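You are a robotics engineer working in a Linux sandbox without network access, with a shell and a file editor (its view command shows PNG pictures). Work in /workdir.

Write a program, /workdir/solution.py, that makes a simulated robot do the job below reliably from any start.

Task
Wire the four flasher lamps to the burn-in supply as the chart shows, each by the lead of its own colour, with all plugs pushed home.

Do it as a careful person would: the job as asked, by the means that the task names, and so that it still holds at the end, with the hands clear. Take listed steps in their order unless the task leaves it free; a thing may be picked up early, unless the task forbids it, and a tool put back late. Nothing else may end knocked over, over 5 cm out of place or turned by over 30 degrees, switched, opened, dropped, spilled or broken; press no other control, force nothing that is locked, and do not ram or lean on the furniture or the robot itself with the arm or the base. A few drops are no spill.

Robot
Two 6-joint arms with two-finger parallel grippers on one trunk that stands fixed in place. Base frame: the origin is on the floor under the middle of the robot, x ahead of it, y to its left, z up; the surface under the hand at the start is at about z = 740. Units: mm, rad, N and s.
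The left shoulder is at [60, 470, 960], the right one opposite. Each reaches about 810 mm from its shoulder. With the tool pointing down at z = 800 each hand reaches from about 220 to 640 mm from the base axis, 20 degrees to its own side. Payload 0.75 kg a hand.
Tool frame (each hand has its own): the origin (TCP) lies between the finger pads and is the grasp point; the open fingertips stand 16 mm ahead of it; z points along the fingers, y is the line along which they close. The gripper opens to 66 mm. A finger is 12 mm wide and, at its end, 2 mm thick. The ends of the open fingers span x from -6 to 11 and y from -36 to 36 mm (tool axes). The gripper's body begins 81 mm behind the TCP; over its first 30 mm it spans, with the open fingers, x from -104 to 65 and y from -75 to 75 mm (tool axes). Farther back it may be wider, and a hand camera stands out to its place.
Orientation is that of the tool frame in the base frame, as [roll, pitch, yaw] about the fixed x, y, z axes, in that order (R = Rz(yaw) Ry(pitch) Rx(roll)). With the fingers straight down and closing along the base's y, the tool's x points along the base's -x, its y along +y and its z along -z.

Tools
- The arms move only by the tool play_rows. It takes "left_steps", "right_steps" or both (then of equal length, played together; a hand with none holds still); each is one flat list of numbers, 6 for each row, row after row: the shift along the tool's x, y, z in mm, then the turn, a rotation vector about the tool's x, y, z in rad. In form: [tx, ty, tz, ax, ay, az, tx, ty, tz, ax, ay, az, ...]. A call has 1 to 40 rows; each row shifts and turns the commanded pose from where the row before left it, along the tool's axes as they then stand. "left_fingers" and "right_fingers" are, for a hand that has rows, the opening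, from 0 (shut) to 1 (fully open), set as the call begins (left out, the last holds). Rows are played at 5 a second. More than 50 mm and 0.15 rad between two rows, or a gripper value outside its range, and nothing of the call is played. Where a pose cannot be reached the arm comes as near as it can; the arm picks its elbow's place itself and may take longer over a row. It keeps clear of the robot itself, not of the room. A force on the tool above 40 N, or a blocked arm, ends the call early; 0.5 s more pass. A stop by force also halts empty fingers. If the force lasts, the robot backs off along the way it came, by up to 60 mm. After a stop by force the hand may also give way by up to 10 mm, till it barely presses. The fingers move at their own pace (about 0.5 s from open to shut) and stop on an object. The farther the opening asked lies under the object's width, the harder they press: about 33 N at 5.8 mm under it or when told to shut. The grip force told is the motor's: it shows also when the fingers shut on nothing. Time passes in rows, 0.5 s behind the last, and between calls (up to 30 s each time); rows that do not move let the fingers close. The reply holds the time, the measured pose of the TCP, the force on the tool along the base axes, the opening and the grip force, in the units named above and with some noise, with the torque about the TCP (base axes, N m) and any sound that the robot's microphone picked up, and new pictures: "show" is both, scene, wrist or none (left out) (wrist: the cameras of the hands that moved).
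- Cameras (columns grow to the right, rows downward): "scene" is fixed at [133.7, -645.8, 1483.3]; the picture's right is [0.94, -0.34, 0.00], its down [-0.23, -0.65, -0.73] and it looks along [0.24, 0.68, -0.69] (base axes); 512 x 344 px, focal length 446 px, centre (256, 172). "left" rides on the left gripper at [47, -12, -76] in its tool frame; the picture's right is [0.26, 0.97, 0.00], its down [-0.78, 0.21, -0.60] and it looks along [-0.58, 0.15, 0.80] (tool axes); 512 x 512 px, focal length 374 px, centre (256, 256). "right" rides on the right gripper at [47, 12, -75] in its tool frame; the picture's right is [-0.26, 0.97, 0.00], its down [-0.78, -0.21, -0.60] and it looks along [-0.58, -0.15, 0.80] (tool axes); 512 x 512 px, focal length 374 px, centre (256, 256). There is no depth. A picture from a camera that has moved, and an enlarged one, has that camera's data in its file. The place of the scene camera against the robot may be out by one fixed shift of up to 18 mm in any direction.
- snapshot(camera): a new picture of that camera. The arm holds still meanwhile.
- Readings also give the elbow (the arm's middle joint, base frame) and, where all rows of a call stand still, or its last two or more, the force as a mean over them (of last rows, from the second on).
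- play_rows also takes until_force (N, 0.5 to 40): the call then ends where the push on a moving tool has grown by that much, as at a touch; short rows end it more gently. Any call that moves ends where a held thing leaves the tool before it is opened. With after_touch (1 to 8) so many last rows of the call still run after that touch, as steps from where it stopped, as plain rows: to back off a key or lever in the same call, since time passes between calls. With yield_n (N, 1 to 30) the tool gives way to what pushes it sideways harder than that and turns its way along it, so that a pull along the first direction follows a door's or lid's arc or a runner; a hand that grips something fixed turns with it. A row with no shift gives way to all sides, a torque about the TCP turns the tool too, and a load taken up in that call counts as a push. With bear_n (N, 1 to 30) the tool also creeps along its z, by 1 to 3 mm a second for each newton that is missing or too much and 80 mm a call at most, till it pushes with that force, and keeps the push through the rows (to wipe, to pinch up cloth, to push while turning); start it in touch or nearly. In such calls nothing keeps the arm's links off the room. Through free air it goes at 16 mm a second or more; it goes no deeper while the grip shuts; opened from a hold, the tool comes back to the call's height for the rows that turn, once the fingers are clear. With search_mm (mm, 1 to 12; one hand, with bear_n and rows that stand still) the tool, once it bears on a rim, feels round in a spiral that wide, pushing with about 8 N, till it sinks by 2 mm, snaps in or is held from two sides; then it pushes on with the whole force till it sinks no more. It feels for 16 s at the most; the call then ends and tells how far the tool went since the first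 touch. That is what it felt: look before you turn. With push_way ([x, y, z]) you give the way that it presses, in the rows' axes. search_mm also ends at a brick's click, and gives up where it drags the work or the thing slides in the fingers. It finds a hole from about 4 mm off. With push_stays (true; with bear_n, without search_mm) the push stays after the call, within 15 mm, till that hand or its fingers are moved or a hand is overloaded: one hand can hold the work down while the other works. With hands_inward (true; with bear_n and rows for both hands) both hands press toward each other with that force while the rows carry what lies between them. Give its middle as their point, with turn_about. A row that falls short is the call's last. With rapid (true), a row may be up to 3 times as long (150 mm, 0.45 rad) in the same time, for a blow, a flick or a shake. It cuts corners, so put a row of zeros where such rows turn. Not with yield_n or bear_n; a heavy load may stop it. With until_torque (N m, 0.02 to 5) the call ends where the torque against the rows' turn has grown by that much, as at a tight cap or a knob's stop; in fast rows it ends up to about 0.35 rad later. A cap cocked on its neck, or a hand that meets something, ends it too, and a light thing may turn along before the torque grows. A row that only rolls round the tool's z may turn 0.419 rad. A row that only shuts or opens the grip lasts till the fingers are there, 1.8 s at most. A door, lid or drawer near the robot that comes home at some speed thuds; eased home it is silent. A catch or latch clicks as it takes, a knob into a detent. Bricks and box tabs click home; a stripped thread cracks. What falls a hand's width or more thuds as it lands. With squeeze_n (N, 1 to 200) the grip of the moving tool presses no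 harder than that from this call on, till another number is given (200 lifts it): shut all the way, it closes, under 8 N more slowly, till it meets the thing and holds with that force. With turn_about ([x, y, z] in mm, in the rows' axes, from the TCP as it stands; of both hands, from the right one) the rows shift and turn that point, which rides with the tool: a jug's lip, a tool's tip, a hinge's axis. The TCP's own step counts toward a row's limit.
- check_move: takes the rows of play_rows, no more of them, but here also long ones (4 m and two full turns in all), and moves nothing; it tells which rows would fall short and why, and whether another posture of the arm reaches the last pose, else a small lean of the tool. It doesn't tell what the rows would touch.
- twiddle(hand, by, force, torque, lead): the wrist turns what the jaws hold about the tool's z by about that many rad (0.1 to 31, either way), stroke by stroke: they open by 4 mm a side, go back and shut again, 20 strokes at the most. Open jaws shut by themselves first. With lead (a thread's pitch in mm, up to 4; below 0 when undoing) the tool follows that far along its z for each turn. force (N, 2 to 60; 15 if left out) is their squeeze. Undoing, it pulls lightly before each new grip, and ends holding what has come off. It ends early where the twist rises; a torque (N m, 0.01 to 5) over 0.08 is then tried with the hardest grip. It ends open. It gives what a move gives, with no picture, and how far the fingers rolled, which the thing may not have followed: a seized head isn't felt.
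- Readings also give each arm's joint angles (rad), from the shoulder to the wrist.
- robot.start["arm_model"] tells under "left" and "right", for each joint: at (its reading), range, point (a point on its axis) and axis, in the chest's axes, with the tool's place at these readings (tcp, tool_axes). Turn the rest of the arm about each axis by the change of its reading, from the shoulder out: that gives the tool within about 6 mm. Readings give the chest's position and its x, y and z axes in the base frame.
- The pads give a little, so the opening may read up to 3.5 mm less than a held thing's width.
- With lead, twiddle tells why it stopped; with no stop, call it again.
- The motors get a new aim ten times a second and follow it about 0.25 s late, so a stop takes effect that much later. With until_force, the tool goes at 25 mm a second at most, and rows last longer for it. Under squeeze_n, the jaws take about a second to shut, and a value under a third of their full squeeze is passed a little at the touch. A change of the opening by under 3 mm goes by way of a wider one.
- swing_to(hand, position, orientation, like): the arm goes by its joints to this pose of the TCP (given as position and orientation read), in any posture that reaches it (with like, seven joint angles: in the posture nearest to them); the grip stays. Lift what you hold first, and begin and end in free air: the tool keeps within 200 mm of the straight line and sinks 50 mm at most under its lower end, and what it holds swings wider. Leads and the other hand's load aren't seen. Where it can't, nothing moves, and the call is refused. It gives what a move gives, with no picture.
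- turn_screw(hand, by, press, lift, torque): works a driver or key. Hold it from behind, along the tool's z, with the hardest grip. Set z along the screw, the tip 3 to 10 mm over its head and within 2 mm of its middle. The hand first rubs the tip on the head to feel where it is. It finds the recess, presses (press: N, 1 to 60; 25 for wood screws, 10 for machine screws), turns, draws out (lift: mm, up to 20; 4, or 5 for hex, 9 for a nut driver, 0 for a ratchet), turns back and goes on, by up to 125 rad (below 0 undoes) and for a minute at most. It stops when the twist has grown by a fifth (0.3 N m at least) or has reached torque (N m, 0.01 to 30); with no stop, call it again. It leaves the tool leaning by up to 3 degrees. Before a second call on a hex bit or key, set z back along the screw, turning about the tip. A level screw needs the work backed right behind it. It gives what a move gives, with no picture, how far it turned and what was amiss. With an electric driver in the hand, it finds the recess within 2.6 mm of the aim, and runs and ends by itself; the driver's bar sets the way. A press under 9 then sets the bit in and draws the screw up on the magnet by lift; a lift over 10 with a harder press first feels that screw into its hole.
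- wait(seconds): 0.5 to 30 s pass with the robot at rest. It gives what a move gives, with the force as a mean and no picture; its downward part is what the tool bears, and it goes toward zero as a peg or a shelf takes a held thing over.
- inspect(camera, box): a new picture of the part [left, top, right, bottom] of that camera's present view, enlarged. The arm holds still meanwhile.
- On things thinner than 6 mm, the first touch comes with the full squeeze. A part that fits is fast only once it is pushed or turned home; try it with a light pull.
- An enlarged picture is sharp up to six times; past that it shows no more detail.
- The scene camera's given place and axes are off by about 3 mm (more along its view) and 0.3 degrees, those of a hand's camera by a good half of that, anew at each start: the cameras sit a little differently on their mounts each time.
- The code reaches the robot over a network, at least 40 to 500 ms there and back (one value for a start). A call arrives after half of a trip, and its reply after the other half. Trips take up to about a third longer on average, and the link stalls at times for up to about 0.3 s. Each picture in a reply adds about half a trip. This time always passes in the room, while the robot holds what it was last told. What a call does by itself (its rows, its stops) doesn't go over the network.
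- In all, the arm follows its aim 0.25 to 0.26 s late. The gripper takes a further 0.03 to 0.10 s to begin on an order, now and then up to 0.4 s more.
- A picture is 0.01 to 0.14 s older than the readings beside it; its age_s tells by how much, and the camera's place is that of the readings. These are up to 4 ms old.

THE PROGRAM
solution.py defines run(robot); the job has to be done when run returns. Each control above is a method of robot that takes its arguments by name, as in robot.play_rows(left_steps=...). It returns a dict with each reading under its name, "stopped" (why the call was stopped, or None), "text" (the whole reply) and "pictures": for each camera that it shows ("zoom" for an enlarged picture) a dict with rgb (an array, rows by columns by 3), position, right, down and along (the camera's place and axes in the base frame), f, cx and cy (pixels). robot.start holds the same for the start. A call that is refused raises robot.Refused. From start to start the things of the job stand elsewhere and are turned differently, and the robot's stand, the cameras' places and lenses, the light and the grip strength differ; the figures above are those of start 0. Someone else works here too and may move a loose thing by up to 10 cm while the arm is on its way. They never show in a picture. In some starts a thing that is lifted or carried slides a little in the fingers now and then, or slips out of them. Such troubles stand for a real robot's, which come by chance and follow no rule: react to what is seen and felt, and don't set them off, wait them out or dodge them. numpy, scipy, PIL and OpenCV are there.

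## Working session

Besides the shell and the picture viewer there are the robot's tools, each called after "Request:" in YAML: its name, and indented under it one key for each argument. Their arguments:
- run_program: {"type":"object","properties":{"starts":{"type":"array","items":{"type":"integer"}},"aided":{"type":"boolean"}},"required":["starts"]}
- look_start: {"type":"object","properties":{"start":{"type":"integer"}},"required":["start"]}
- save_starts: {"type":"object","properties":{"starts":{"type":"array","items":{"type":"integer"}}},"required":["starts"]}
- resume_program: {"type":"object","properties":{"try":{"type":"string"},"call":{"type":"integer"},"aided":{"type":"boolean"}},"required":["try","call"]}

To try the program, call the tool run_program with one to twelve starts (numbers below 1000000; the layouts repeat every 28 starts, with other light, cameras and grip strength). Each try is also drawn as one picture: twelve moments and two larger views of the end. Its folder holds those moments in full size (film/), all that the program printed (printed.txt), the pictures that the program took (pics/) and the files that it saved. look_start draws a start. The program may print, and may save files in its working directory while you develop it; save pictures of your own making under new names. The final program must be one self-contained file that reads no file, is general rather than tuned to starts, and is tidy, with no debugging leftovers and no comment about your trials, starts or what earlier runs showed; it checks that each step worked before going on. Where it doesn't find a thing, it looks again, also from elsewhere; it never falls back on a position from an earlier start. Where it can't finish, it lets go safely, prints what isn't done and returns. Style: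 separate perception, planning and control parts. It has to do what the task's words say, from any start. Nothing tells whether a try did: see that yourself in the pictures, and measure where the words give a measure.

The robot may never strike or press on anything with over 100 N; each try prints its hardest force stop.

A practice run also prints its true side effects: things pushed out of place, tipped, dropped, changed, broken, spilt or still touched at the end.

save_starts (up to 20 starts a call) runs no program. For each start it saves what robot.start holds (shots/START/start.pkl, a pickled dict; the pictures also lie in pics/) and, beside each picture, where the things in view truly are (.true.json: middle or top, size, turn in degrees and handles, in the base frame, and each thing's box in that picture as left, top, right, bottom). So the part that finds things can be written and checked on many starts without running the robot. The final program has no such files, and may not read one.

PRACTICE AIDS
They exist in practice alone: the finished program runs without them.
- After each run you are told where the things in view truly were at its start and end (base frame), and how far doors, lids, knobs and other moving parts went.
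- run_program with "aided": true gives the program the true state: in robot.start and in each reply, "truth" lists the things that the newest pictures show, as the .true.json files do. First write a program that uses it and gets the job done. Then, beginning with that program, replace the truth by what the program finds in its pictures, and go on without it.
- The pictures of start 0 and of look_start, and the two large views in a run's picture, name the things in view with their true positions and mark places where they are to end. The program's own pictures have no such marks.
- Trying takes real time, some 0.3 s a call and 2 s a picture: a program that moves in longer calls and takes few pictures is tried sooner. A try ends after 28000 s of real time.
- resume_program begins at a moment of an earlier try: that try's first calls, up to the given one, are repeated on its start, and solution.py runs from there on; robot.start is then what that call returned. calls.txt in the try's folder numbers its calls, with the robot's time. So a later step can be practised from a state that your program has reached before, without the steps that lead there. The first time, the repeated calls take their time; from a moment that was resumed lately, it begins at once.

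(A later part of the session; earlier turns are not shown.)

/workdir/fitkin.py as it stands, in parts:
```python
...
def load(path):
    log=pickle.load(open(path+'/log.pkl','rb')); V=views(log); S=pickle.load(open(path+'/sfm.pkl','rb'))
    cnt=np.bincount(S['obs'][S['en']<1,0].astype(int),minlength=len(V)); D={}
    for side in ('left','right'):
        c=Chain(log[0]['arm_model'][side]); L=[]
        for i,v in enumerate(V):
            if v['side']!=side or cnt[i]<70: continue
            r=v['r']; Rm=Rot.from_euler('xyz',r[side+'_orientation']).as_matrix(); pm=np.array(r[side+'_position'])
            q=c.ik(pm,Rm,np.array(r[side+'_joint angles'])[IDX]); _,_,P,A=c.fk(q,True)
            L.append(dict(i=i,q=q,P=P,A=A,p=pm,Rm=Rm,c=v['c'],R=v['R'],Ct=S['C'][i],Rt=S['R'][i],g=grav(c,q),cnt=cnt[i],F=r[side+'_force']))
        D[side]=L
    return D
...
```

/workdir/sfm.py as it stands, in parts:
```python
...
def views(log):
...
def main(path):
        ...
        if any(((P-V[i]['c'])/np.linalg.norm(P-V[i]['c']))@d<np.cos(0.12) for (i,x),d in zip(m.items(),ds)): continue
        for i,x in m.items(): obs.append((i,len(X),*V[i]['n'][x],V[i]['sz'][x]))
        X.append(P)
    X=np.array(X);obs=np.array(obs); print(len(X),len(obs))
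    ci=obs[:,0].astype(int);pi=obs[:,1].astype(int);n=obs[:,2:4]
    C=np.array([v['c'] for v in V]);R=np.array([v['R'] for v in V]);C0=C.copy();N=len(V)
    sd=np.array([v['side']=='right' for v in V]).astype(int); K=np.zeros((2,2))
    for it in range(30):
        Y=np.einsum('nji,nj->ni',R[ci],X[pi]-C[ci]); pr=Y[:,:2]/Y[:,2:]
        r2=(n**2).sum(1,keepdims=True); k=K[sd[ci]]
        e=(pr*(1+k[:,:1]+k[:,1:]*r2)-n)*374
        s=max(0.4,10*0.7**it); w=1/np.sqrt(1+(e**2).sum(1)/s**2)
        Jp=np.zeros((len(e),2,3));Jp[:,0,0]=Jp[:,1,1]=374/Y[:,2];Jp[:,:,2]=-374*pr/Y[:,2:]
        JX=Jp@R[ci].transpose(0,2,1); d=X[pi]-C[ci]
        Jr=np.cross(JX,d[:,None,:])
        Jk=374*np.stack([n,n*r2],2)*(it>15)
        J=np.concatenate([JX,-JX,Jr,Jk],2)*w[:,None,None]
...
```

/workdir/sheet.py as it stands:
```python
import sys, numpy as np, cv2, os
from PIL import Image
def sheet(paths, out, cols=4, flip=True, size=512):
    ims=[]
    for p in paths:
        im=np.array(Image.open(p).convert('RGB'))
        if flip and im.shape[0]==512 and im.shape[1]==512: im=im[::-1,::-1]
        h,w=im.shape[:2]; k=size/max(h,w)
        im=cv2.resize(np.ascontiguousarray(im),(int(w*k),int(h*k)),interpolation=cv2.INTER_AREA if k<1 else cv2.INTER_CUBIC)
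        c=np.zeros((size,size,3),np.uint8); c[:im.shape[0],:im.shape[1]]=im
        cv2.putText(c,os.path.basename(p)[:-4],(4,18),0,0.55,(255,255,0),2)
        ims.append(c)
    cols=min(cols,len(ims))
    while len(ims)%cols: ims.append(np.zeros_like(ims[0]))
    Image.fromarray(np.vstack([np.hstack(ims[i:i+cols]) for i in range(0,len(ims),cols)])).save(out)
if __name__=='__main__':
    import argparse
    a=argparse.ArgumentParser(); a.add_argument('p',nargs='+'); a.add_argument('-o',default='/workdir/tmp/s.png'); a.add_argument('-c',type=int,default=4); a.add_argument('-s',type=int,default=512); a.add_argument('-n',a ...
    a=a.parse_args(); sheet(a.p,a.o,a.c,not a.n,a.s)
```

```bash
cd /workdir
mkdir -p src; cat > src/a_base.py <<'EOF'
"""Wire four flasher lamps to the burn-in supply as the chart shows.

Perception  calibrates both arms from their hand cameras, reads the chart, and finds sockets and plugs.
Planning    picks the next plug, the hand and the way to hold it.
Control     moves the soft arms under feedback, grasps, plugs in and checks every step.

Units are mm, rad, N and s; places are in the robot's base frame.
"""
import itertools
from dataclasses import dataclass, field

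import cv2
import numpy as np
from scipy import ndimage, optimize, sparse
from scipy.spatial import cKDTree
from scipy.spatial.transform import Rotation

SIDES = ("left", "right")
COLOURS = ("red", "yellow", "green", "blue")
UP = np.array([0.0, 0.0, 1.0])


# ======================================================================================
# Geometry and kinematics
# ======================================================================================

def unit(v):
    v = np.asarray(v, float)
    return v / np.linalg.norm(v, axis=-1, keepdims=True)


def wrap(angle):
    return (angle + np.pi) % (2 * np.pi) - np.pi


def rot_x(a):
    c, s = np.cos(a), np.sin(a)
    return np.array([[1, 0, 0], [0, c, -s], [0, s, c]])


def rot_y(a):
    c, s = np.cos(a), np.sin(a)
    return np.array([[c, 0, s], [0, 1, 0], [-s, 0, c]])


def rot_z(a):
    c, s = np.cos(a), np.sin(a)
    return np.array([[c, -s, 0], [s, c, 0], [0, 0, 1]])


def exp_rot(v):
    return Rotation.from_rotvec(v).as_matrix()


def log_rot(m):
    return Rotation.from_matrix(m).as_rotvec()


def heading(yaw):
    return np.array([np.cos(yaw), np.sin(yaw), 0.0])


class Pose:
    """A rigid frame: origin p and axes (the columns of R)."""

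    def __init__(self, p=(0, 0, 0), R=None):
        self.p = np.array(p, float)
        self.R = np.eye(3) if R is None else np.array(R, float)

    def __mul__(self, other):
        return Pose(self.p + self.R @ other.p, self.R @ other.R)

    def inv(self):
        return Pose(-self.R.T @ self.p, self.R.T)

    def to_world(self, points):
        return np.asarray(points, float) @ self.R.T + self.p

    def to_local(self, points):
        return (np.asarray(points, float) - self.p) @ self.R

    def shifted(self, by):
        return Pose(self.p + by, self.R)

    def nudged(self, twist):
        """This frame shifted along and turned about its own axes."""
        return self * Pose(twist[:3], exp_rot(twist[3:6]))

    @property
    def yaw(self):
        return float(np.arctan2(self.R[1, 0], self.R[0, 0]))


def tool_axes(yaw, tilt, roll=0.0):
    """Fingers down and tilted forward toward the heading yaw, then rolled about that heading."""
    return rot_z(yaw) @ rot_x(roll) @ rot_y(-tilt) @ np.diag([-1.0, 1.0, -1.0])


class Kinematics:
    """One arm: base turn, shoulder, elbow and a spherical wrist, sized from the robot's own arm model."""

    JOINTS = [0, 1, 3, 4, 5, 6]

    def __init__(self, model, chest):
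        points, axes = np.array(model["point"])[self.JOINTS], np.array(model["axis"])[self.JOINTS]
        self.limits = np.array(model["range"])[self.JOINTS]
        self.sense = np.sign(axes[0, 2])
        self.shoulder = points[1] + np.round(chest)
        forearm = points[4] - points[2]
        self.upper = np.linalg.norm(points[2] - points[1])
        self.fore = np.linalg.norm(forearm)
        self.hand = np.linalg.norm(np.array(model["tcp"]) - points[4])
        self.crank = model["at"][3] - np.arccos(unit(points[2] - points[1]) @ unit(forearm))

    def chain(self, q):
        """The tool pose, with a point on each joint's axis and that axis."""
        s = self.sense
        turn = rot_z(s * q[0])
        fore = turn @ rot_y(q[1] + q[2])
        bend = fore @ rot_z(s * q[3]) @ rot_y(q[4])
        elbow = self.shoulder + self.upper * (turn @ rot_y(q[1] + self.crank))[:, 2]
        wrist = elbow + self.fore * fore[:, 2]
        points = np.array([self.shoulder, self.shoulder, elbow, wrist, wrist, wrist])
        axes = np.array([s * UP, turn[:, 1], turn[:, 1], s * fore[:, 2], bend[:, 1], s * bend[:, 2]])
        return Pose(wrist + self.hand * bend[:, 2], bend @ rot_z(s * q[5])), points, axes

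    def forward(self, q):
        return self.chain(q)[0]

    def jacobian(self, q, point=None):
        tool, points, axes = self.chain(q)
        return np.vstack([np.cross(axes, (tool.p if point is None else point) - points).T, axes.T])

    def inverse(self, pose):
        """Joint angles with the elbow up and the wrist bent forward; None if the pose is too far."""
        w = pose.p - self.hand * pose.R[:, 2] - self.shoulder
        cosine = (w @ w - self.upper ** 2 - self.fore ** 2) / (2 * self.upper * self.fore)
        if abs(cosine) >= 1:
            return None
        bend, azimuth = np.arccos(cosine), np.arctan2(w[1], w[0])
        lean = np.arctan2(np.hypot(w[0], w[1]), w[2]) - np.arctan2(
            self.fore * np.sin(bend), self.upper + self.fore * cosine)
        m = (rot_z(azimuth) @ rot_y(lean + bend)).T @ pose.R
        s = self.sense
        return np.array([s * azimuth, lean - self.crank, bend + self.crank, s * np.arctan2(m[1, 2], m[0, 2]),
                         np.arccos(np.clip(m[2, 2], -1, 1)), s * np.arctan2(m[2, 1], -m[2, 0])])

    def margin(self, q):
        """How far a posture stays from joint ends, a stretched elbow and a straight wrist; below 0 is unfit."""
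        if q is None:
            return -1.0
        low = np.maximum(self.limits[:, 0] + 0.08, [-np.inf, -0.9, self.crank + 0.4, -1.5, 0.3, -np.inf])
        high = np.minimum(self.limits[:, 1] - 0.08, [np.inf, np.inf, 2.65, 1.5, 2.0, np.inf])
        return float(min((q - low).min(), (high - q).min()))


EOF
cat > src/b_calib.py <<'EOF'
# ======================================================================================
# Perception: pictures and calibration
# ======================================================================================

class View:
    """A picture of a hand camera, with the joint readings it was taken at."""

    def __init__(self, picture, side, q):
        self.rgb, self.side, self.q = picture["rgb"], side, q
        self.f = float(picture["f"])
        self.centre = np.array([picture["cx"], picture["cy"]], float) - 0.5
        self.pose = Pose(picture["position"], Rotation.from_matrix(
            np.array([picture["right"], picture["down"], picture["along"]]).T).as_matrix())

    def project(self, points):
        local = self.pose.to_local(points)
        return self.centre + self.f * local[..., :2] / np.maximum(local[..., 2:], 1e-3)

    def depth(self, points):
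        return self.pose.to_local(points)[..., 2]

    def sees(self, points, border=0):
        pixels = self.project(points)
        size = np.array(self.rgb.shape[1::-1]) - 1
        return (self.depth(points) > 20) & np.all((pixels >= border) & (pixels <= size - border), axis=-1)

    def rays(self, pixels):
        flat = (np.asarray(pixels, float) - self.centre) / self.f
        return unit(np.concatenate([flat, np.ones_like(flat[..., :1])], -1) @ self.pose.R.T)

    def on_plane(self, pixels, point, normal=UP):
        rays = self.rays(pixels)
        return self.pose.p + rays * (((point - self.pose.p) @ normal) / (rays @ normal))[..., None]


def intersect_rays(origins, rays):
    """The point nearest to all rays, and how well their spread fixes it."""
    across = np.eye(3) - rays[:, :, None] * rays[:, None, :]
    normal = across.sum(0)
    point = np.linalg.solve(normal + 1e-9 * np.eye(3), np.einsum("nij,nj->i", across, origins))
    return point, np.linalg.eigvalsh(normal)[0] / len(rays)


class ArmModel:
    """Maps motor readings to true poses: an offset for each joint and a small error of the camera's mount."""

    def __init__(self, kinematics, mount):
        self.kin, self.mount = kinematics, mount
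        self.errors = np.zeros(12)
        self.camera_in_tool = mount

    def camera(self, q):
        return (self.kin.forward(q + self.errors[:6]) * self.mount).nudged(self.errors[6:])

    def tool(self, q):
        return self.camera(q) * self.camera_in_tool.inv()

    def joints_for(self, tool):
        """The readings at which the tool truly has this pose; None if it is out of reach."""
        q = self.kin.inverse(tool * self.camera_in_tool * self.mount.nudged(self.errors[6:]).inv())
        return None if q is None else q - self.errors[:6]

    def margin(self, tool):
        return self.kin.margin(self.joints_for(tool))


def feature_tracks(views):
    """Points of the room seen in three or more views, each as {view index: pixel}."""
    sift = cv2.SIFT_create(900, contrastThreshold=0.02)
    features = []
    for view in views:
        grey = cv2.normalize(cv2.cvtColor(view.rgb, cv2.COLOR_RGB2GRAY), None, 0, 255, cv2.NORM_MINMAX)
        keys, words = sift.detectAndCompute(grey, np.uint8(~view.fingers))
        words = np.zeros((0, 128), np.float32) if words is None else words
        features.append((np.array([k.pt for k in keys]).reshape(-1, 2) - 0.25,
                         np.sqrt(words / (words.sum(1, keepdims=True) + 1e-6))))
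    links = []
    for i, j in itertools.combinations(range(len(views)), 2):
        (pixels_i, words_i), (pixels_j, words_j) = features[i], features[j]
        if min(len(words_i), len(words_j)) < 20:
            continue
        distance = np.sqrt(np.maximum(2 - 2 * words_i @ words_j.T, 0))
        best, two = distance.argmin(1), np.partition(distance, 1, axis=1)
        a = np.flatnonzero((two[:, 0] < 0.75 * two[:, 1]) & (distance.argmin(0)[best] == np.arange(len(best))))
        b = best[a]
        if len(a) < 18:
            continue
        _, fits = cv2.findEssentialMat((pixels_i[a] - views[i].centre) / views[i].f,
                                       (pixels_j[b] - views[j].centre) / views[j].f,
                                       np.eye(3), cv2.USAC_MAGSAC, 0.999, 0.8 / views[i].f)
        if fits is not None and fits.sum() >= 14:
            links += [(distance[m, n], (i, m), (j, n)) for m, n in zip(a[fits.ravel() > 0], b[fits.ravel() > 0])]
    track_of = {}
    for _, a, b in sorted(links):
        first, second = track_of.setdefault(a, dict([a])), track_of.setdefault(b, dict([b]))
        if first is not second and not first.keys() & second.keys():
            first.update(second)
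            track_of.update((member, first) for member in second.items())
    tracks = {id(track): track for track in track_of.values() if len(track) >= 3}
    return [{i: features[i][0][m] for i, m in track.items()} for track in tracks.values()]


def calibrate(models, views, tracks):
    """Bundle adjustment of both arm models and the focal length.

    Sets each model's errors and each view's pose. Returns the focal scale, the points of the room,
    and for each view the number of points that fit it.
    """
    points, rows = [], []
    for track in tracks:
        origins = np.array([views[i].pose.p for i in track])
        rays = np.array([views[i].rays(pixel) for i, pixel in track.items()])
        point, spread = intersect_rays(origins, rays)
        if spread > 0.004 and np.all(np.sum(unit(point - origins) * rays, 1) > np.cos(0.16)):
            rows += [(i, len(points), *((pixel - views[i].centre) / views[i].f)) for i, pixel in track.items()]
            points.append(point)
    if len(points) < 30:
        return 1.0, np.zeros((0, 3)), np.zeros(len(views))
    points, rows = np.array(points), np.array(rows)
    cam, pt, seen = rows[:, 0].astype(int), rows[:, 1].astype(int), rows[:, 2:]
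    arm = np.array([SIDES.index(view.side) for view in views])
    f = views[0].f

    # Unknowns: 12 errors per arm, the focal scale, and a small play of each view.
    prior = np.concatenate([np.tile([0.02, 0.01, 0.02, 0.08, 0.05, 0.08, 4, 4, 4, 0.004, 0.004, 0.004], 2), [0.02],
                            np.tile([0.3, 0.3, 0.3, 0.0015, 0.0015, 0.0015], len(views))]) / 0.4
    x, size = np.zeros(len(prior)), len(prior)
    columns = np.hstack([12 * arm[cam, None] + np.arange(12), np.full((len(cam), 1), 24),
                         25 + 6 * cam[:, None] + np.arange(6), size + 3 * pt[:, None] + np.arange(3)])
    for step in range(28):
        for k, side in enumerate(SIDES):
            models[side].errors = x[12 * k:12 * k + 12].copy()
        by_joint = []
        for i, view in enumerate(views):
            model = models[view.side]
            view.pose = model.camera(view.q).nudged(x[25 + 6 * i:31 + 6 * i])
            jac = model.kin.jacobian(view.q + model.errors[:6], view.pose.p)
            by_joint.append(np.vstack([view.pose.R.T @ jac[:3], view.pose.R.T @ jac[3:]]))
        axes = np.array([view.pose.R for view in views])[cam]
        local = np.einsum("nji,nj->ni", axes, points[pt] - np.array([view.pose.p for view in views])[cam])
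        local[:, 2] = np.maximum(local[:, 2], 20)
        flat = local[:, :2] / local[:, 2:]
        error = f * (flat * (1 + x[24]) - seen)
        miss = np.linalg.norm(error, axis=1)
        weight = 1 / np.sqrt(1 + (miss / max(0.5, 25 * 0.75 ** step)) ** 2)
        by_local = np.concatenate([np.broadcast_to(np.eye(2), (len(cam), 2, 2)), -flat[:, :, None]], 2)
        by_local = by_local * (f / local[:, 2])[:, None, None]
        by_view = np.concatenate([-by_local, np.cross(by_local, local[:, None, :])], 2)
        blocks = np.concatenate([by_view @ np.array(by_joint)[cam], by_view, f * flat[:, :, None], by_view,
                                 by_local @ axes.transpose(0, 2, 1)], 2) * weight[:, None, None]
        jac = sparse.csr_matrix((blocks.ravel(), (np.repeat(np.arange(2 * len(cam)), 22),
                                                  np.repeat(columns, 2, 0).ravel())))
        normal, slope = (jac.T @ jac).tocsr(), -jac.T @ (error * weight[:, None]).ravel()
        own = (normal[size:, size:] + 1e-4 * sparse.eye(points.size)).tobsr((3, 3))
        own_inverse = sparse.bsr_matrix((np.linalg.inv(own.data), own.indices, own.indptr), own.shape).tocsr()
        coupling = normal[:size, size:]
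        reduced = (normal[:size, :size] - coupling @ own_inverse @ coupling.T).toarray() + np.diag(prior ** -2)
        change = np.linalg.solve(reduced, slope[:size] - x / prior ** 2 - coupling @ (own_inverse @ slope[size:]))
        points += (own_inverse @ (slope[size:] - coupling.T @ change)).reshape(-1, 3)
        x += change
    fits = miss < 1.0
    return 1 + x[24], points[np.bincount(pt, fits) >= 3], np.bincount(cam, fits, len(views))


EOF
cat > build.sh <<'EOF'
#!/bin/bash
cd /workdir; cat src/[a-y]_*.py > core.py
EOF
chmod +x build.sh; ./build.sh
cat > t_calib.py <<'EOF'
import pickle,sys,time
from core import *
np.set_printoptions(precision=2,suppress=True,linewidth=170)
def tool_reading(r,side): return Pose(r[side+'_position'],Rotation.from_euler('xyz',r[side+'_orientation']).as_matrix())
def setup(path):
    log=pickle.load(open(path+'/log.pkl','rb')); s0=log[0]; models={}
    for side in SIDES:
        kin=Kinematics(s0['arm_model'][side],s0['chest position'])
        v=View(s0['pictures'][side],side,None)
        models[side]=ArmModel(kin,tool_reading(s0,side).inv()*v.pose)
    V=[]
    for r in log[1:]:
        for side in SIDES:
            if side in r['pictures']:
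                v=View(r['pictures'][side],side,None); m=models[side]
                v.q=m.kin.inverse(Pose(r[side+'_position'],v.pose.R@m.mount.R.T)); v.r=r
                if m.kin.margin(v.q)>-0.1: V.append(v)
    for side in SIDES:
        st=np.array([cv2.cvtColor(v.rgb,cv2.COLOR_RGB2GRAY) for v in V if v.side==side])
        m=cv2.dilate((np.percentile(st,75,axis=0)<65).astype(np.uint8),np.ones((15,15)))>0
        for v in V:
            if v.side==side: v.fingers=m
    return log,models,V
if __name__=='__main__':
  for path in sys.argv[1:]:
    log,models,V=setup(path); k=models['left'].kin; print(k.upper,k.fore,k.hand,k.crank,k.shoulder,len(V))
    print(np.std([v.q-np.array(v.r[v.side+'_joint angles'])[k.JOINTS] for v in V],0)*1000)
    p0=[v.pose for v in V]; ref=None; rng=np.random.default_rng(0)
    for n in (99,8,8,8,5):
        for v,p in zip(V,p0): v.pose=p
        S=[]
        for side in SIDES:
            c=[v for v in V if v.side==side]; S+=[c[i] for i in rng.permutation(len(c))[:min(n,30)]]
        t=time.time(); tr=feature_tracks(S); t1=time.time(); fs,P,cnt=calibrate(models,S,tr)
        print(n,'f',round(fs,4),len(P),cnt.min(),np.median(cnt),'t',round(t1-t,1),round(time.time()-t1,1))
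        C=[models[v.side].camera(v.q) for v in V]
        if ref is None:
            ref=C; pickle.dump((models,fs,P),open(path+'/calib.pkl','wb'))
            for side in SIDES: print('    ',models[side].errors*([57.3]*6+[1]*3+[57.3]*3))
        else:
            for side in SIDES:
                E=np.array([np.r_[a.p-b.p,57.3*log_rot(a.R@b.R.T)] for a,b,v in zip(C,ref,V) if v.side==side]); print('    ',E.mean(0),E.std(0))
EOF
export OMP_NUM_THREADS=1 OPENBLAS_NUM_THREADS=1; python3 t_calib.py runs/005_start0 runs/005_start18
```

```text
305.87536677542374 299.9918665564118 199.75680213699857 0.19605975573863532 [ 60. 470. 960.] 90
[0.84 1.21 2.16 2.55 2.47 2.56]
99 f 0.9991 1202 2.0 102.5 t 24.0 2.2
     [-0.79  0.19  0.17  3.48 -0.95 -1.07  0.62 -1.01 -3.72  0.02 -0.04 -0.03]
     [-0.09  0.29  0.37 -1.35  0.71 -3.19 -1.4   0.71  2.38 -0.06 -0.02 -0.02]
8 f 0.9995 255 4.0 67.5 t 2.4 0.3
     [-0.45 -0.09 -0.09 -0.04 -0.03  0.01] [0.15 0.16 0.12 0.01 0.01 0.01]
     [-0.42  0.45  0.94  0.01  0.07 -0.01] [0.27 0.23 0.16 0.02 0.04 0.01]
8 f 0.9985 287 0.0 63.5 t 2.1 0.3
     [-0.02 -0.24  0.1   0.02  0.04  0.11] [0.08 0.29 0.12 0.02 0.01 0.01]
     [ 0.22 -0.43 -0.18  0.07 -0.02  0.11] [0.31 0.16 0.12 0.04 0.06 0.02]
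8 f 1.0022 236 0.0 49.5 t 2.0 0.2
     [-1.07 -0.82  0.73  0.09 -0.   -0.19] [0.64 0.37 0.27 0.08 0.03 0.02]
     [-0.85  1.32  2.55  0.28  0.   -0.22] [1.53 0.91 0.4  0.08 0.11 0.13]
5 f 0.999 96 0.0 41.5 t 0.9 0.1
     [-0.1  -1.47 -0.62 -0.02 -0.15 -0.22] [0.44 0.51 0.15 0.03 0.02 0.02]
     [-1.54 -0.41  1.76  0.16  0.07 -0.14] [0.59 0.92 0.53 0.02 0.05 0.02]
305.8631229815062 299.98081605329367 199.73830378773124 0.19577351700708356 [ 60. 470. 960.] 96
[1.09 0.82 1.37 4.03 1.81 4.11]
99 f 0.9997 1077 1.0 99.0 t 17.9 1.7
     [-0.57  0.11 -0.62  1.08  1.51 -2.02  1.12  0.02 -3.56  0.07 -0.03 -0.02]
     [ 1.32  0.34 -0.68 -3.68  0.58  5.58  1.94  0.09  2.13 -0.28 -0.02 -0.  ]
8 f 0.9986 131 0.0 34.5 t 1.8 0.2
     [-1.27 -0.7  -0.2  -0.08 -0.04  0.19] [0.39 0.45 0.22 0.05 0.03 0.03]
     [-0.61 -0.94  1.25 -0.12  0.04  0.23] [0.38 0.24 0.52 0.07 0.04 0.03]
8 f 0.9988 224 0.0 25.0 t 1.4 0.2
     [ 1.26 -0.06  0.44  0.16 -0.03 -0.04] [0.16 0.43 0.2  0.02 0.04 0.02]
     [ 0.86  0.54 -0.14  0.16 -0.07 -0.09] [0.58 0.57 0.44 0.04 0.06 0.05]
8 f 0.9983 172 3.0 32.0 t 1.7 0.2
     [ 1.48 -0.15 -0.54 -0.01  0.07 -0.2 ] [0.41 0.71 0.28 0.03 0.02 0.01]
     [-0.13 -1.57  0.97  0.05  0.16 -0.04] [0.75 0.44 0.28 0.07 0.06 0.02]
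5 f 0.9951 32 0.0 12.5 t 0.9 0.1
     [-0.88 -1.59  4.72 -0.12 -0.15 -0.01] [1.04 0.3  0.53 0.04 0.06 0.03]
     [-1.23 -1.26  3.1   0.03 -0.55  0.03] [1.64 1.41 1.23 0.16 0.16 0.18]
```

```bash
cd /workdir
cat > src/m_arm.py <<'EOF'
# ======================================================================================
# Control: one arm
# ======================================================================================

class Failed(Exception):
    """A step did not work; the message says which."""


class Arm:
    """Moves one soft arm through true poses, and keeps track of the aim that its rows add to."""

    FULL_OPENING = 66.0
    STICKING = np.array([0.008, 0.027, 0.014, 0.004, 0.004, 0.006])    # rad of aim that a joint's reversal takes

    def __init__(self, robot, side):
        self.robot, self.side = robot, side
        start = robot.start
        self.kin = Kinematics(start["arm_model"][side], start["chest position"])
        self.read(start)
        self.aim = self.q.copy()
        self.way = np.zeros(6)
        self.model = ArmModel(self.kin, self.kin.forward(self.q).inv() * View(start["pictures"][side], side, None).pose)

    def read(self, reply):
        side = self.side
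        self.reply = reply
        self.reading = Pose(reply[side + "_position"],
                            Rotation.from_euler("xyz", reply[side + "_orientation"]).as_matrix())
        q = self.kin.inverse(self.reading)
        self.q = np.array(reply[side + "_joint angles"])[Kinematics.JOINTS] if q is None else q
        self.width = reply[side + "_gripper_width"]
        self.force = np.array(reply.get(side + "_mean force", reply[side + "_force"]), float)

    @property
    def pose(self):
        return self.model.tool(self.q)

    def view_of(self, reply, name):
        self.read(reply)
        view = View(reply["pictures"][name], self.side, self.q)
        precise = self.kin.inverse(Pose(self.reading.p, view.pose.R @ self.model.mount.R.T))
        if precise is not None:
            view.q = self.q = precise
        view.pose = self.model.camera(view.q)
        return view

    def look(self):
        return self.view_of(self.robot.snapshot(camera=self.side), self.side)

    def zoom(self, point, span):
        """An enlarged picture that covers span mm around a point."""
        lens = self.robot.start["pictures"][self.side]
        size = lens["rgb"].shape[0]
        x, y, z = self.model.camera(self.q).to_local(point)
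        half = int(np.clip(lens["f"] * span / max(z, 30) / 2, size / 12, size / 2))
        u, v = np.clip(np.array([lens["cx"], lens["cy"]]) + lens["f"] * np.array([x, y]) / max(z, 30), half, size - half)
        box = [int(u) - half, int(v) - half, int(u) + half, int(v) + half]
        return self.view_of(self.robot.inspect(camera=self.side, box=box), "zoom")

    def send(self, rows, opening=None, **options):
        options[self.side + "_steps"] = [float(x) for row in rows for x in row]
        if opening is not None:
            options[self.side + "_fingers"] = float(np.clip(opening / self.FULL_OPENING, 0, 1))
        self.read(self.robot.play_rows(**options))
        return self.reply

    def play(self, postures, rest=1, **options):
        """Leads the aim through these postures, one row each. False if the call was cut short."""
        for first in range(0, len(postures), 36):
            part, rows = postures[first:first + 36], []
            before = self.kin.forward(self.aim)
            for q in part:
                after = self.kin.forward(q)
                step = before.inv() * after
                rows.append(np.r_[step.p, log_rot(step.R)])
                before = after
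            q_before = self.q
            reply = self.send(rows + [np.zeros(6)] * rest, **options)
            self.aim = np.array(part[-1])
            moved = np.abs(self.q - q_before) > 0.002
            self.way[moved] = np.sign(self.q - q_before)[moved]
            if reply["stopped"] or any("out of reach" in key for key in reply):
                self.forget_aim()
                return False
        return True

    def forget_aim(self):
        """After a stop or a call that steers itself, the aim lies where the arm is."""
        self.aim, self.way = self.q.copy(), np.zeros(6)

    def joint_path(self, start, goal, step):
        count = 1
        while True:
            path = [start + (goal - start) * k / count for k in range(count + 1)]
            poses = [self.kin.forward(q) for q in path]
            need = max(max(np.linalg.norm(b.p - a.p) / step, np.linalg.norm(log_rot(a.R.T @ b.R)) / 0.12)
                       for a, b in zip(poses, poses[1:]))
            if need <= 1:
                return path[1:]
            count = max(count + 1, int(count * need))

    def postures(self, poses):
        result = [self.model.joints_for(pose) for pose in poses]
        if any(self.kin.margin(q) < -0.07 for q in result):
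            raise Failed(f"the {self.side} hand can't reach a pose on its way")
        return result

    def move(self, *poses, step=30.0, **options):
        """Through true poses, joint by joint between them."""
        path = [self.aim]
        for q in self.postures(poses):
            path += self.joint_path(path[-1], q, step)
        return self.play(path[1:], **options)

    def creep(self, pose, step=8.0, **options):
        """A short move to a true pose that allows for the lag and the sticking of each joint."""
        miss = self.postures([pose])[0] - self.q
        way = np.where(np.abs(miss) > 0.0015, np.sign(miss), 0)
        slack = 0.4 * self.STICKING * (way - self.way) * (way != 0)
        self.way[way != 0] = way[way != 0]
        return self.play(self.joint_path(self.aim, self.aim + miss + slack, step), **options)

    def settle(self, pose, within=0.8, tries=6, point=(0, 0, 0)):
        """Corrects the pose until that point of the tool is within so many mm of its place. Returns the miss."""
        for attempt in range(tries + 1):
            miss = np.linalg.norm(self.pose.to_world(point) - pose.to_world(point))
            if miss <= within or attempt == tries or not self.creep(pose):
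                return miss

    def grip(self, opening, rows=3, **options):
        self.send([np.zeros(6)] * rows, opening, **options)
        return self.width


EOF
./build.sh
cat > dev.py <<'EOF'
import sys,pickle,time; sys.path.insert(0,'/workdir')
from core import *
np.set_printoptions(precision=2,suppress=True,linewidth=170)
def arms_cal(robot,start):
    A={s:Arm(robot,s) for s in SIDES}
    m=pickle.load(open(f'/workdir/runs/005_start{start}/calib.pkl','rb'))[0]
    for s in SIDES: A[s].model.errors=m[s].errors
    return A
EOF
python3 - <<'EOF'
import pickle,numpy as np
np.set_printoptions(precision=0,suppress=True,linewidth=170)
from core import *
P=pickle.load(open('runs/005_start0/calib.pkl','rb'))[2]
im=np.full((900,1400,3),255,np.uint8)
for p in P:
    cv2.circle(im,(int(700-2*p[1]),int(900-2*(p[0]-400))),2,tuple(int(c) for c in cv2.applyColorMap(np.uint8([[np.clip((p[2]-740)*2.5,0,255)]]),cv2.COLORMAP_JET)[0,0]),-1)
for y in range(-300,301,100): cv2.putText(im,str(y),(700-2*y,890),0,.5,0)
for x in range(400,851,50): cv2.putText(im,str(x),(0,900-2*(x-400)),0,.5,0)
cv2.imwrite('tmp/s.png',cv2.resize(im,None,fx=.7,fy=.7,interpolation=cv2.INTER_AREA))
EOF
```

```text
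(no output)
```

View /workdir/tmp/s.png

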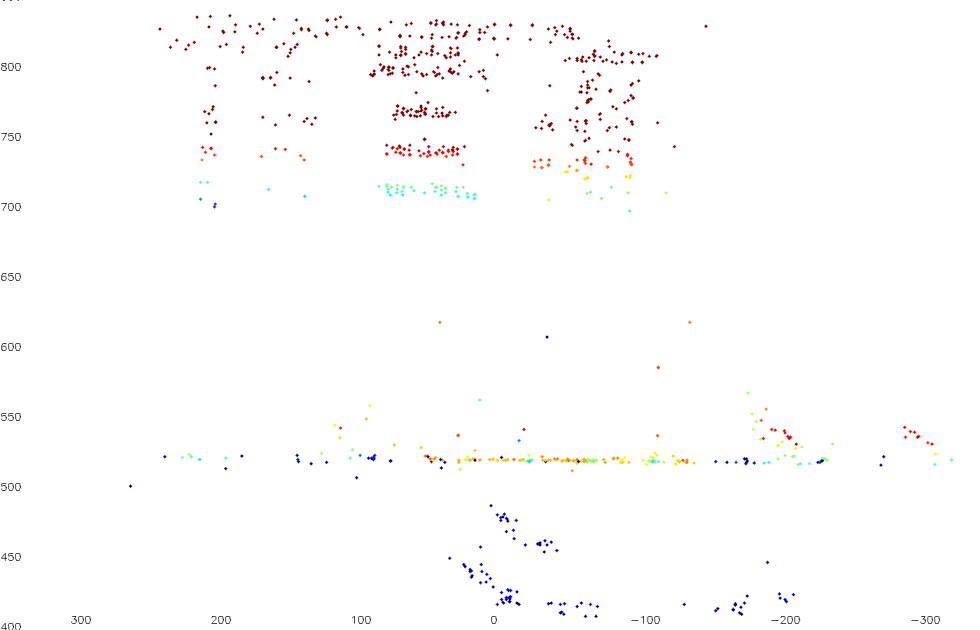

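```bash
cd /workdir; cat > t_rect.py <<'EOF'
from t_calib import *
from PIL import Image
out=[]
for st in (0,18):
    path=f'runs/005_start{st}'
    log,models,V=setup(path); m,_,P=pickle.load(open(path+'/calib.pkl','rb'))
    for v in V: v.pose=m[v.side].camera(v.q)
    Q=P[(P[:,2]>750)&(P[:,2]<805)&(P[:,0]>480)&(P[:,0]<600)]
    best=None; rng=np.random.default_rng(0)
    for _ in range(300):
        a,b=Q[rng.choice(len(Q),2,replace=False)]; k=(b[0]-a[0])/(b[1]-a[1]+1e-9); ok=np.abs(a[0]+k*(Q[:,1]-a[1])-Q[:,0])<1.2
        if best is None or ok.sum()>best.sum(): best=ok
    c=np.linalg.lstsq(np.c_[np.ones(best.sum()),Q[best,1],Q[best,2]-775],Q[best,0],rcond=None)[0]; print(st,c*[1,57.3,57.3],best.sum(),len(Q))
    y0=-40 if st==0 else 80
    yy,zz=np.meshgrid(y0+np.arange(330,-330,-.4),np.arange(860,730,-.4)); W=np.stack([c[0]+c[1]*yy,yy,zz],-1)
    ims=[]
    for v in V:
        if v.pose.p[2]>990: continue
        uv=v.project(W).astype(np.float32); im=cv2.remap(v.rgb,uv[...,0],uv[...,1],cv2.INTER_LINEAR).astype(np.float32)
        ok=cv2.remap(np.uint8(~v.fingers),uv[...,0],uv[...,1],cv2.INTER_NEAREST)>0; im[~ok|(v.depth(W)>300)]=np.nan; ims.append(im.astype(np.float16))
    im=np.nan_to_num(np.nanmedian(np.array(ims),0)).astype(np.uint8).copy()
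    for y in range(-350,400,50):
        u=int((y0+330-y)/.4); cv2.line(im,(u,315),(u,325),(255,255,0)); cv2.putText(im,str(y),(u,315),0,.4,(255,255,0))
    for z in range(740,860,10):
        w=int((860-z)/.4); cv2.line(im,(0,w),(40,w),(255,255,0)); cv2.putText(im,str(z),(40,w+4),0,.4,(255,255,0))
    out.append(im)
Image.fromarray(np.vstack(out)).save('tmp/s.png')
EOF
python3 t_rect.py 2>&1 | grep -v Warn
```

```text
  im=np.nan_to_num(np.nanmedian(np.array(ims),0)).astype(np.uint8).copy()
0 [521.41   0.55   0.63] 88 129
18 [523.05  -0.25  -0.2 ] 125 180
```

View /workdir/tmp/s.png

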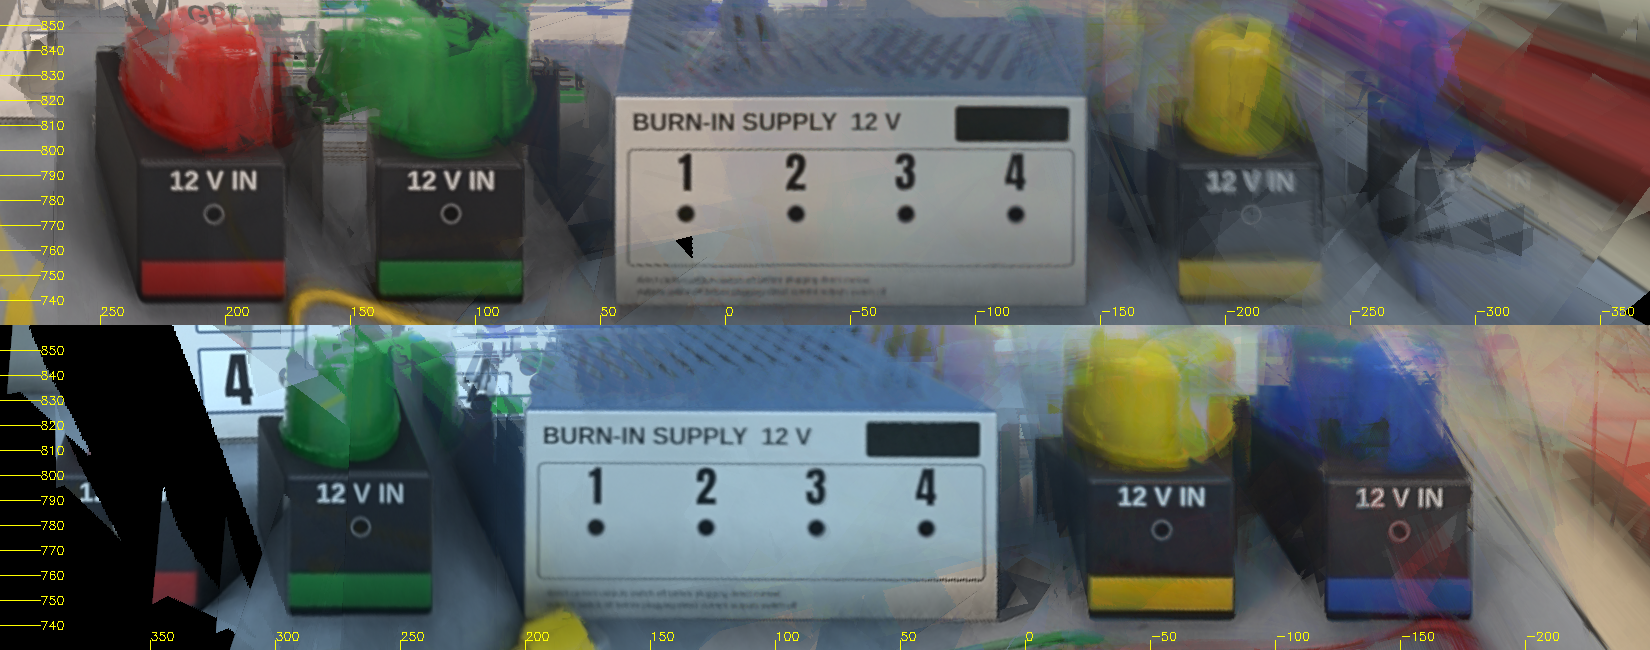

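```bash
cd /workdir
cat > solution.py <<'EOF'
import sys; sys.path.insert(0,'/workdir')
from dev import *
def run(robot):
    A=arms_cal(robot,0); L,R=A['left'],A['right']; V={}
    R.move(Pose([370,-120,900],tool_axes(0.6,0.3))); R.move(Pose([385,-30,790],tool_axes(1.6,0.7)))
    yaw=np.radians(-75); c=np.array([375,122,746.]); Rt=tool_axes(yaw,0.35); g=np.array([0,0,12.])
    G=Pose(c-Rt@g,Rt)
    R.settle(Pose([385,-30,790],tool_axes(1.6,0.7)),2,2)
    V['r0']=R.zoom(c,70)
    R.move(Pose([400,-60,830],tool_axes(1.3,0.6)))
    L.move(G.shifted([0,0,100])); 
    L.move(G.shifted([0,0,50]),opening=34); V['l0']=L.zoom(c,70)
    L.move(G.shifted([0,0,22])); print(L.settle(G.shifted([0,0,15])),L.pose.p-G.p); V['l1']=L.zoom(c,70)
    for k in range(5):
        L.creep(G.shifted([0,0,3])); print(L.pose.p-G.p, L.force)
    V['l2']=L.zoom(c,70); V['r2']=R.zoom(c+[0,0,20],100)
    for k in range(4):
        L.creep(G); print(L.pose.p-G.p, L.force)
    print(L.grip(0,4), L.reply['left_finger_force'], L.pose.p-G.p)
    V['l3']=L.zoom(c,70); V['r3']=R.zoom(c+[0,0,20],100)
    L.move(G.shifted([0,0,50])); print(L.width)
    V['l4']=L.zoom(L.pose.to_world(g),70); V['l4f']=L.look()
    H=Pose([420,110,800],tool_axes(0,0.35)); L.move(H.shifted([-20,0,20]),H)
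    V['l5']=L.zoom(L.pose.to_world(g),70); V['l5f']=L.look()
    R.move(Pose([440,-10,785],tool_axes(1.6,0.8))); 
    V['r5']=R.zoom(L.pose.to_world(g)+[0,0,10],80); V['r5f']=R.look()
    pickle.dump((V,L.pose),open('v.pkl','wb'))
    print(L.aim.tolist(),R.aim.tolist())
EOF
```

```text
(no output)
```

Request:
run_program:
  starts: [0]

```text
start 0: the program crashed; ended at 7 s after 4 calls; force stops 0; side effects: none; picture: runs/007_start0/film.png
truly, at the start (base frame, mm): blue lead middle [336.0, 239.0, 742.0]; blue plug middle [332.0, 115.0, 746.0], turned 105.0 degrees; blue plug middle [375.0, 122.0, 746.0], turned 105.0 degrees; yellow lead middle [490.0, 100.0, 742.0]; yellow plug middle [434.0, 2.0, 746.0], turned 52.0 degrees; yellow plug middle [470.0, -24.0, 746.0], turned 60.0 degrees; green lead middle [427.0, -312.0, 742.0]; green plug middle [379.0, -198.0, 746.0], turned -72.0 degrees; green plug middle [421.0, -189.0, 746.0], turned -86.0 degrees; red lead middle [395.0, -178.0, 744.0]; red plug middle [373.0, -57.0, 746.0], turned -104.0 degrees; red plug middle [417.0, -60.0, 746.0], turned -72.0 degrees; parts holder middle [483.0, 408.0, 748.0], turned -90.0 degrees
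truly, at the end (base frame, mm): blue lead middle [336.0, 239.0, 742.0]; blue plug middle [332.0, 115.0, 746.0], turned 105.0 degrees; blue plug middle [375.0, 122.0, 746.0], turned 105.0 degrees; yellow lead middle [490.0, 100.0, 742.0]; yellow plug middle [434.0, 2.0, 746.0], turned 52.0 degrees; yellow plug middle [470.0, -24.0, 746.0], turned 60.0 degrees; green lead middle [427.0, -312.0, 742.0]; green plug middle [379.0, -198.0, 746.0], turned -72.0 degrees; green plug middle [421.0, -189.0, 746.0], turned -86.0 degrees; red lead middle [395.0, -178.0, 744.0]; red plug middle [373.0, -57.0, 746.0], turned -104.0 degrees; red plug middle [417.0, -60.0, 746.0], turned -72.0 degrees; yellow fuse middle [439.0, 385.0, 760.0], turned 0.0 degrees; wiring chart middle [786.0, 56.0, 873.0], turned -91.0 degrees; orange terminal plug middle [483.0, 385.0, 760.0], turned 90.0 degrees; black knob middle [353.0, 415.0, 749.0], turned -90.0 degrees
Traceback (most recent call last):
  File "solution.py", line 9, in run
    V['r0']=R.zoom(c,70)
            ~~~~~~^^^^^^
  File "/workdir/core.py", line 378, in zoom
    return self.view_of(self.robot.inspect(camera=self.side, box=box), "zoom")
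           ~~~~~~~~~~~~^^^^^^^^^^^^^^^^^^^^^^^^^^^^^^^^^^^^^^^^^^^^^^^^^^^^^^^
  File "/workdir/core.py", line 359, in view_of
    self.read(reply)
    ~~~~~~~~~^^^^^^^
  File "/workdir/core.py", line 347, in read
    self.reading = Pose(reply[side + "_position"],
                        ~~~~~^^^^^^^^^^^^^^^^^^^^
KeyError: 'right_position'
```

```bash
cd /workdir; python3 - <<'EOF'
s=open('src/m_arm.py').read()
old=s[s.index("    def view_of"):s.index("    def look")]
new='''    def view_of(self, reply, name):
        """A reply's picture at its true pose. The picture's own axes give the newest angles of the wrist."""
        if self.side + "_position" in reply:
            self.read(reply)
        view = View(reply["pictures"][name], self.side, self.q)
        axes = view.pose.R @ self.model.mount.R.T
        q = self.kin.inverse(Pose(self.reading.p + self.kin.hand * (axes - self.reading.R)[:, 2], axes))
        if q is not None:
            view.q = self.q = q
        view.pose = self.model.camera(view.q)
        return view

'''
open('src/m_arm.py','w').write(s.replace(old,new))
EOF
./build.sh
```

```text
(no output)
```

Request:
run_program:
  starts: [0]

```text
start 0: the program ran to its end; ended at 39 s after 34 calls; force stops 0; side effects: bi blue lead b is still touched; picture: runs/008_start0/film.png
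truly, at the start (base frame, mm): blue lead middle [336.0, 239.0, 742.0]; blue plug middle [332.0, 115.0, 746.0], turned 105.0 degrees; blue plug middle [375.0, 122.0, 746.0], turned 105.0 degrees; yellow lead middle [490.0, 100.0, 742.0]; yellow plug middle [434.0, 2.0, 746.0], turned 52.0 degrees; yellow plug middle [470.0, -24.0, 746.0], turned 60.0 degrees; green lead middle [427.0, -312.0, 742.0]; green plug middle [379.0, -198.0, 746.0], turned -72.0 degrees; green plug middle [421.0, -189.0, 746.0], turned -86.0 degrees; red lead middle [395.0, -178.0, 744.0]; red plug middle [373.0, -57.0, 746.0], turned -104.0 degrees; red plug middle [417.0, -60.0, 746.0], turned -72.0 degrees; parts holder middle [483.0, 408.0, 748.0], turned -90.0 degrees
truly, at the end (base frame, mm): blue lead middle [333.0, 203.0, 755.0]; blue plug middle [330.0, 112.0, 746.0], turned -144.0 degrees; blue plug middle [426.0, 114.0, 792.0], turned 177.0 degrees; yellow lead middle [490.0, 100.0, 742.0]; yellow plug middle [434.0, 2.0, 746.0], turned 52.0 degrees; yellow plug middle [470.0, -24.0, 746.0], turned 60.0 degrees; green lead middle [427.0, -312.0, 742.0]; green plug middle [379.0, -198.0, 746.0], turned -72.0 degrees; green plug middle [421.0, -189.0, 746.0], turned -86.0 degrees; red lead middle [395.0, -178.0, 744.0]; yellow fuse middle [439.0, 385.0, 760.0], turned 0.0 degrees; orange terminal plug middle [483.0, 385.0, 760.0], turned 90.0 degrees; timer card middle [525.0, 385.0, 769.0], turned -90.0 degrees; parts holder middle [483.0, 408.0, 748.0], turned -90.0 degrees; black knob middle [353.0, 415.0, 749.0], turned -90.0 degrees; relay middle [483.0, 431.0, 764.0], turned 90.0 degrees
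0.6306707892032267 [-0.49 -0.16 15.36]
[-0.76  0.06  2.25] [-3.7  3.1  3.3]
[-0.05 -0.79  2.63] [ 4.2 -3.4 -4.4]
[-1.43  1.27  2.02] [ 1.6 -1.7 -4. ]
[0.54 0.39 3.61] [-3.   3.6  2. ]
[-0.49 -1.13  3.07] [-3.8  3.3  2.2]
[ 0.92 -1.73  1.63] [ 0.  -1.   2.2]
[ 0.89  0.17 -0.31] [ 0.2 -1.1  6.5]
[-0.74  0.73 -0.37] [-2.8  2.5  2.5]
[1.01 0.25 0.01] [-1.3  1.4  1.4]
10.7 33.1 [1.08 0.14 0.  ]
10.7
[0.8975994995974758, 0.6299714723043657, 1.5784941577904383, -0.4649073574292763, 0.7582896710461137, 1.1775089477479093] [0.690046567979107, 0.8389600663939005, 1.4094290883525773, 1.1653533473728805, 0.6609678272140065, -1.7187647813324598]
```

```bash
cd /workdir/runs/008_start0/pics; python3 /workdir/sheet.py $(ls *.png | tail -n +4) -c 4
```

```text
(no output)
```

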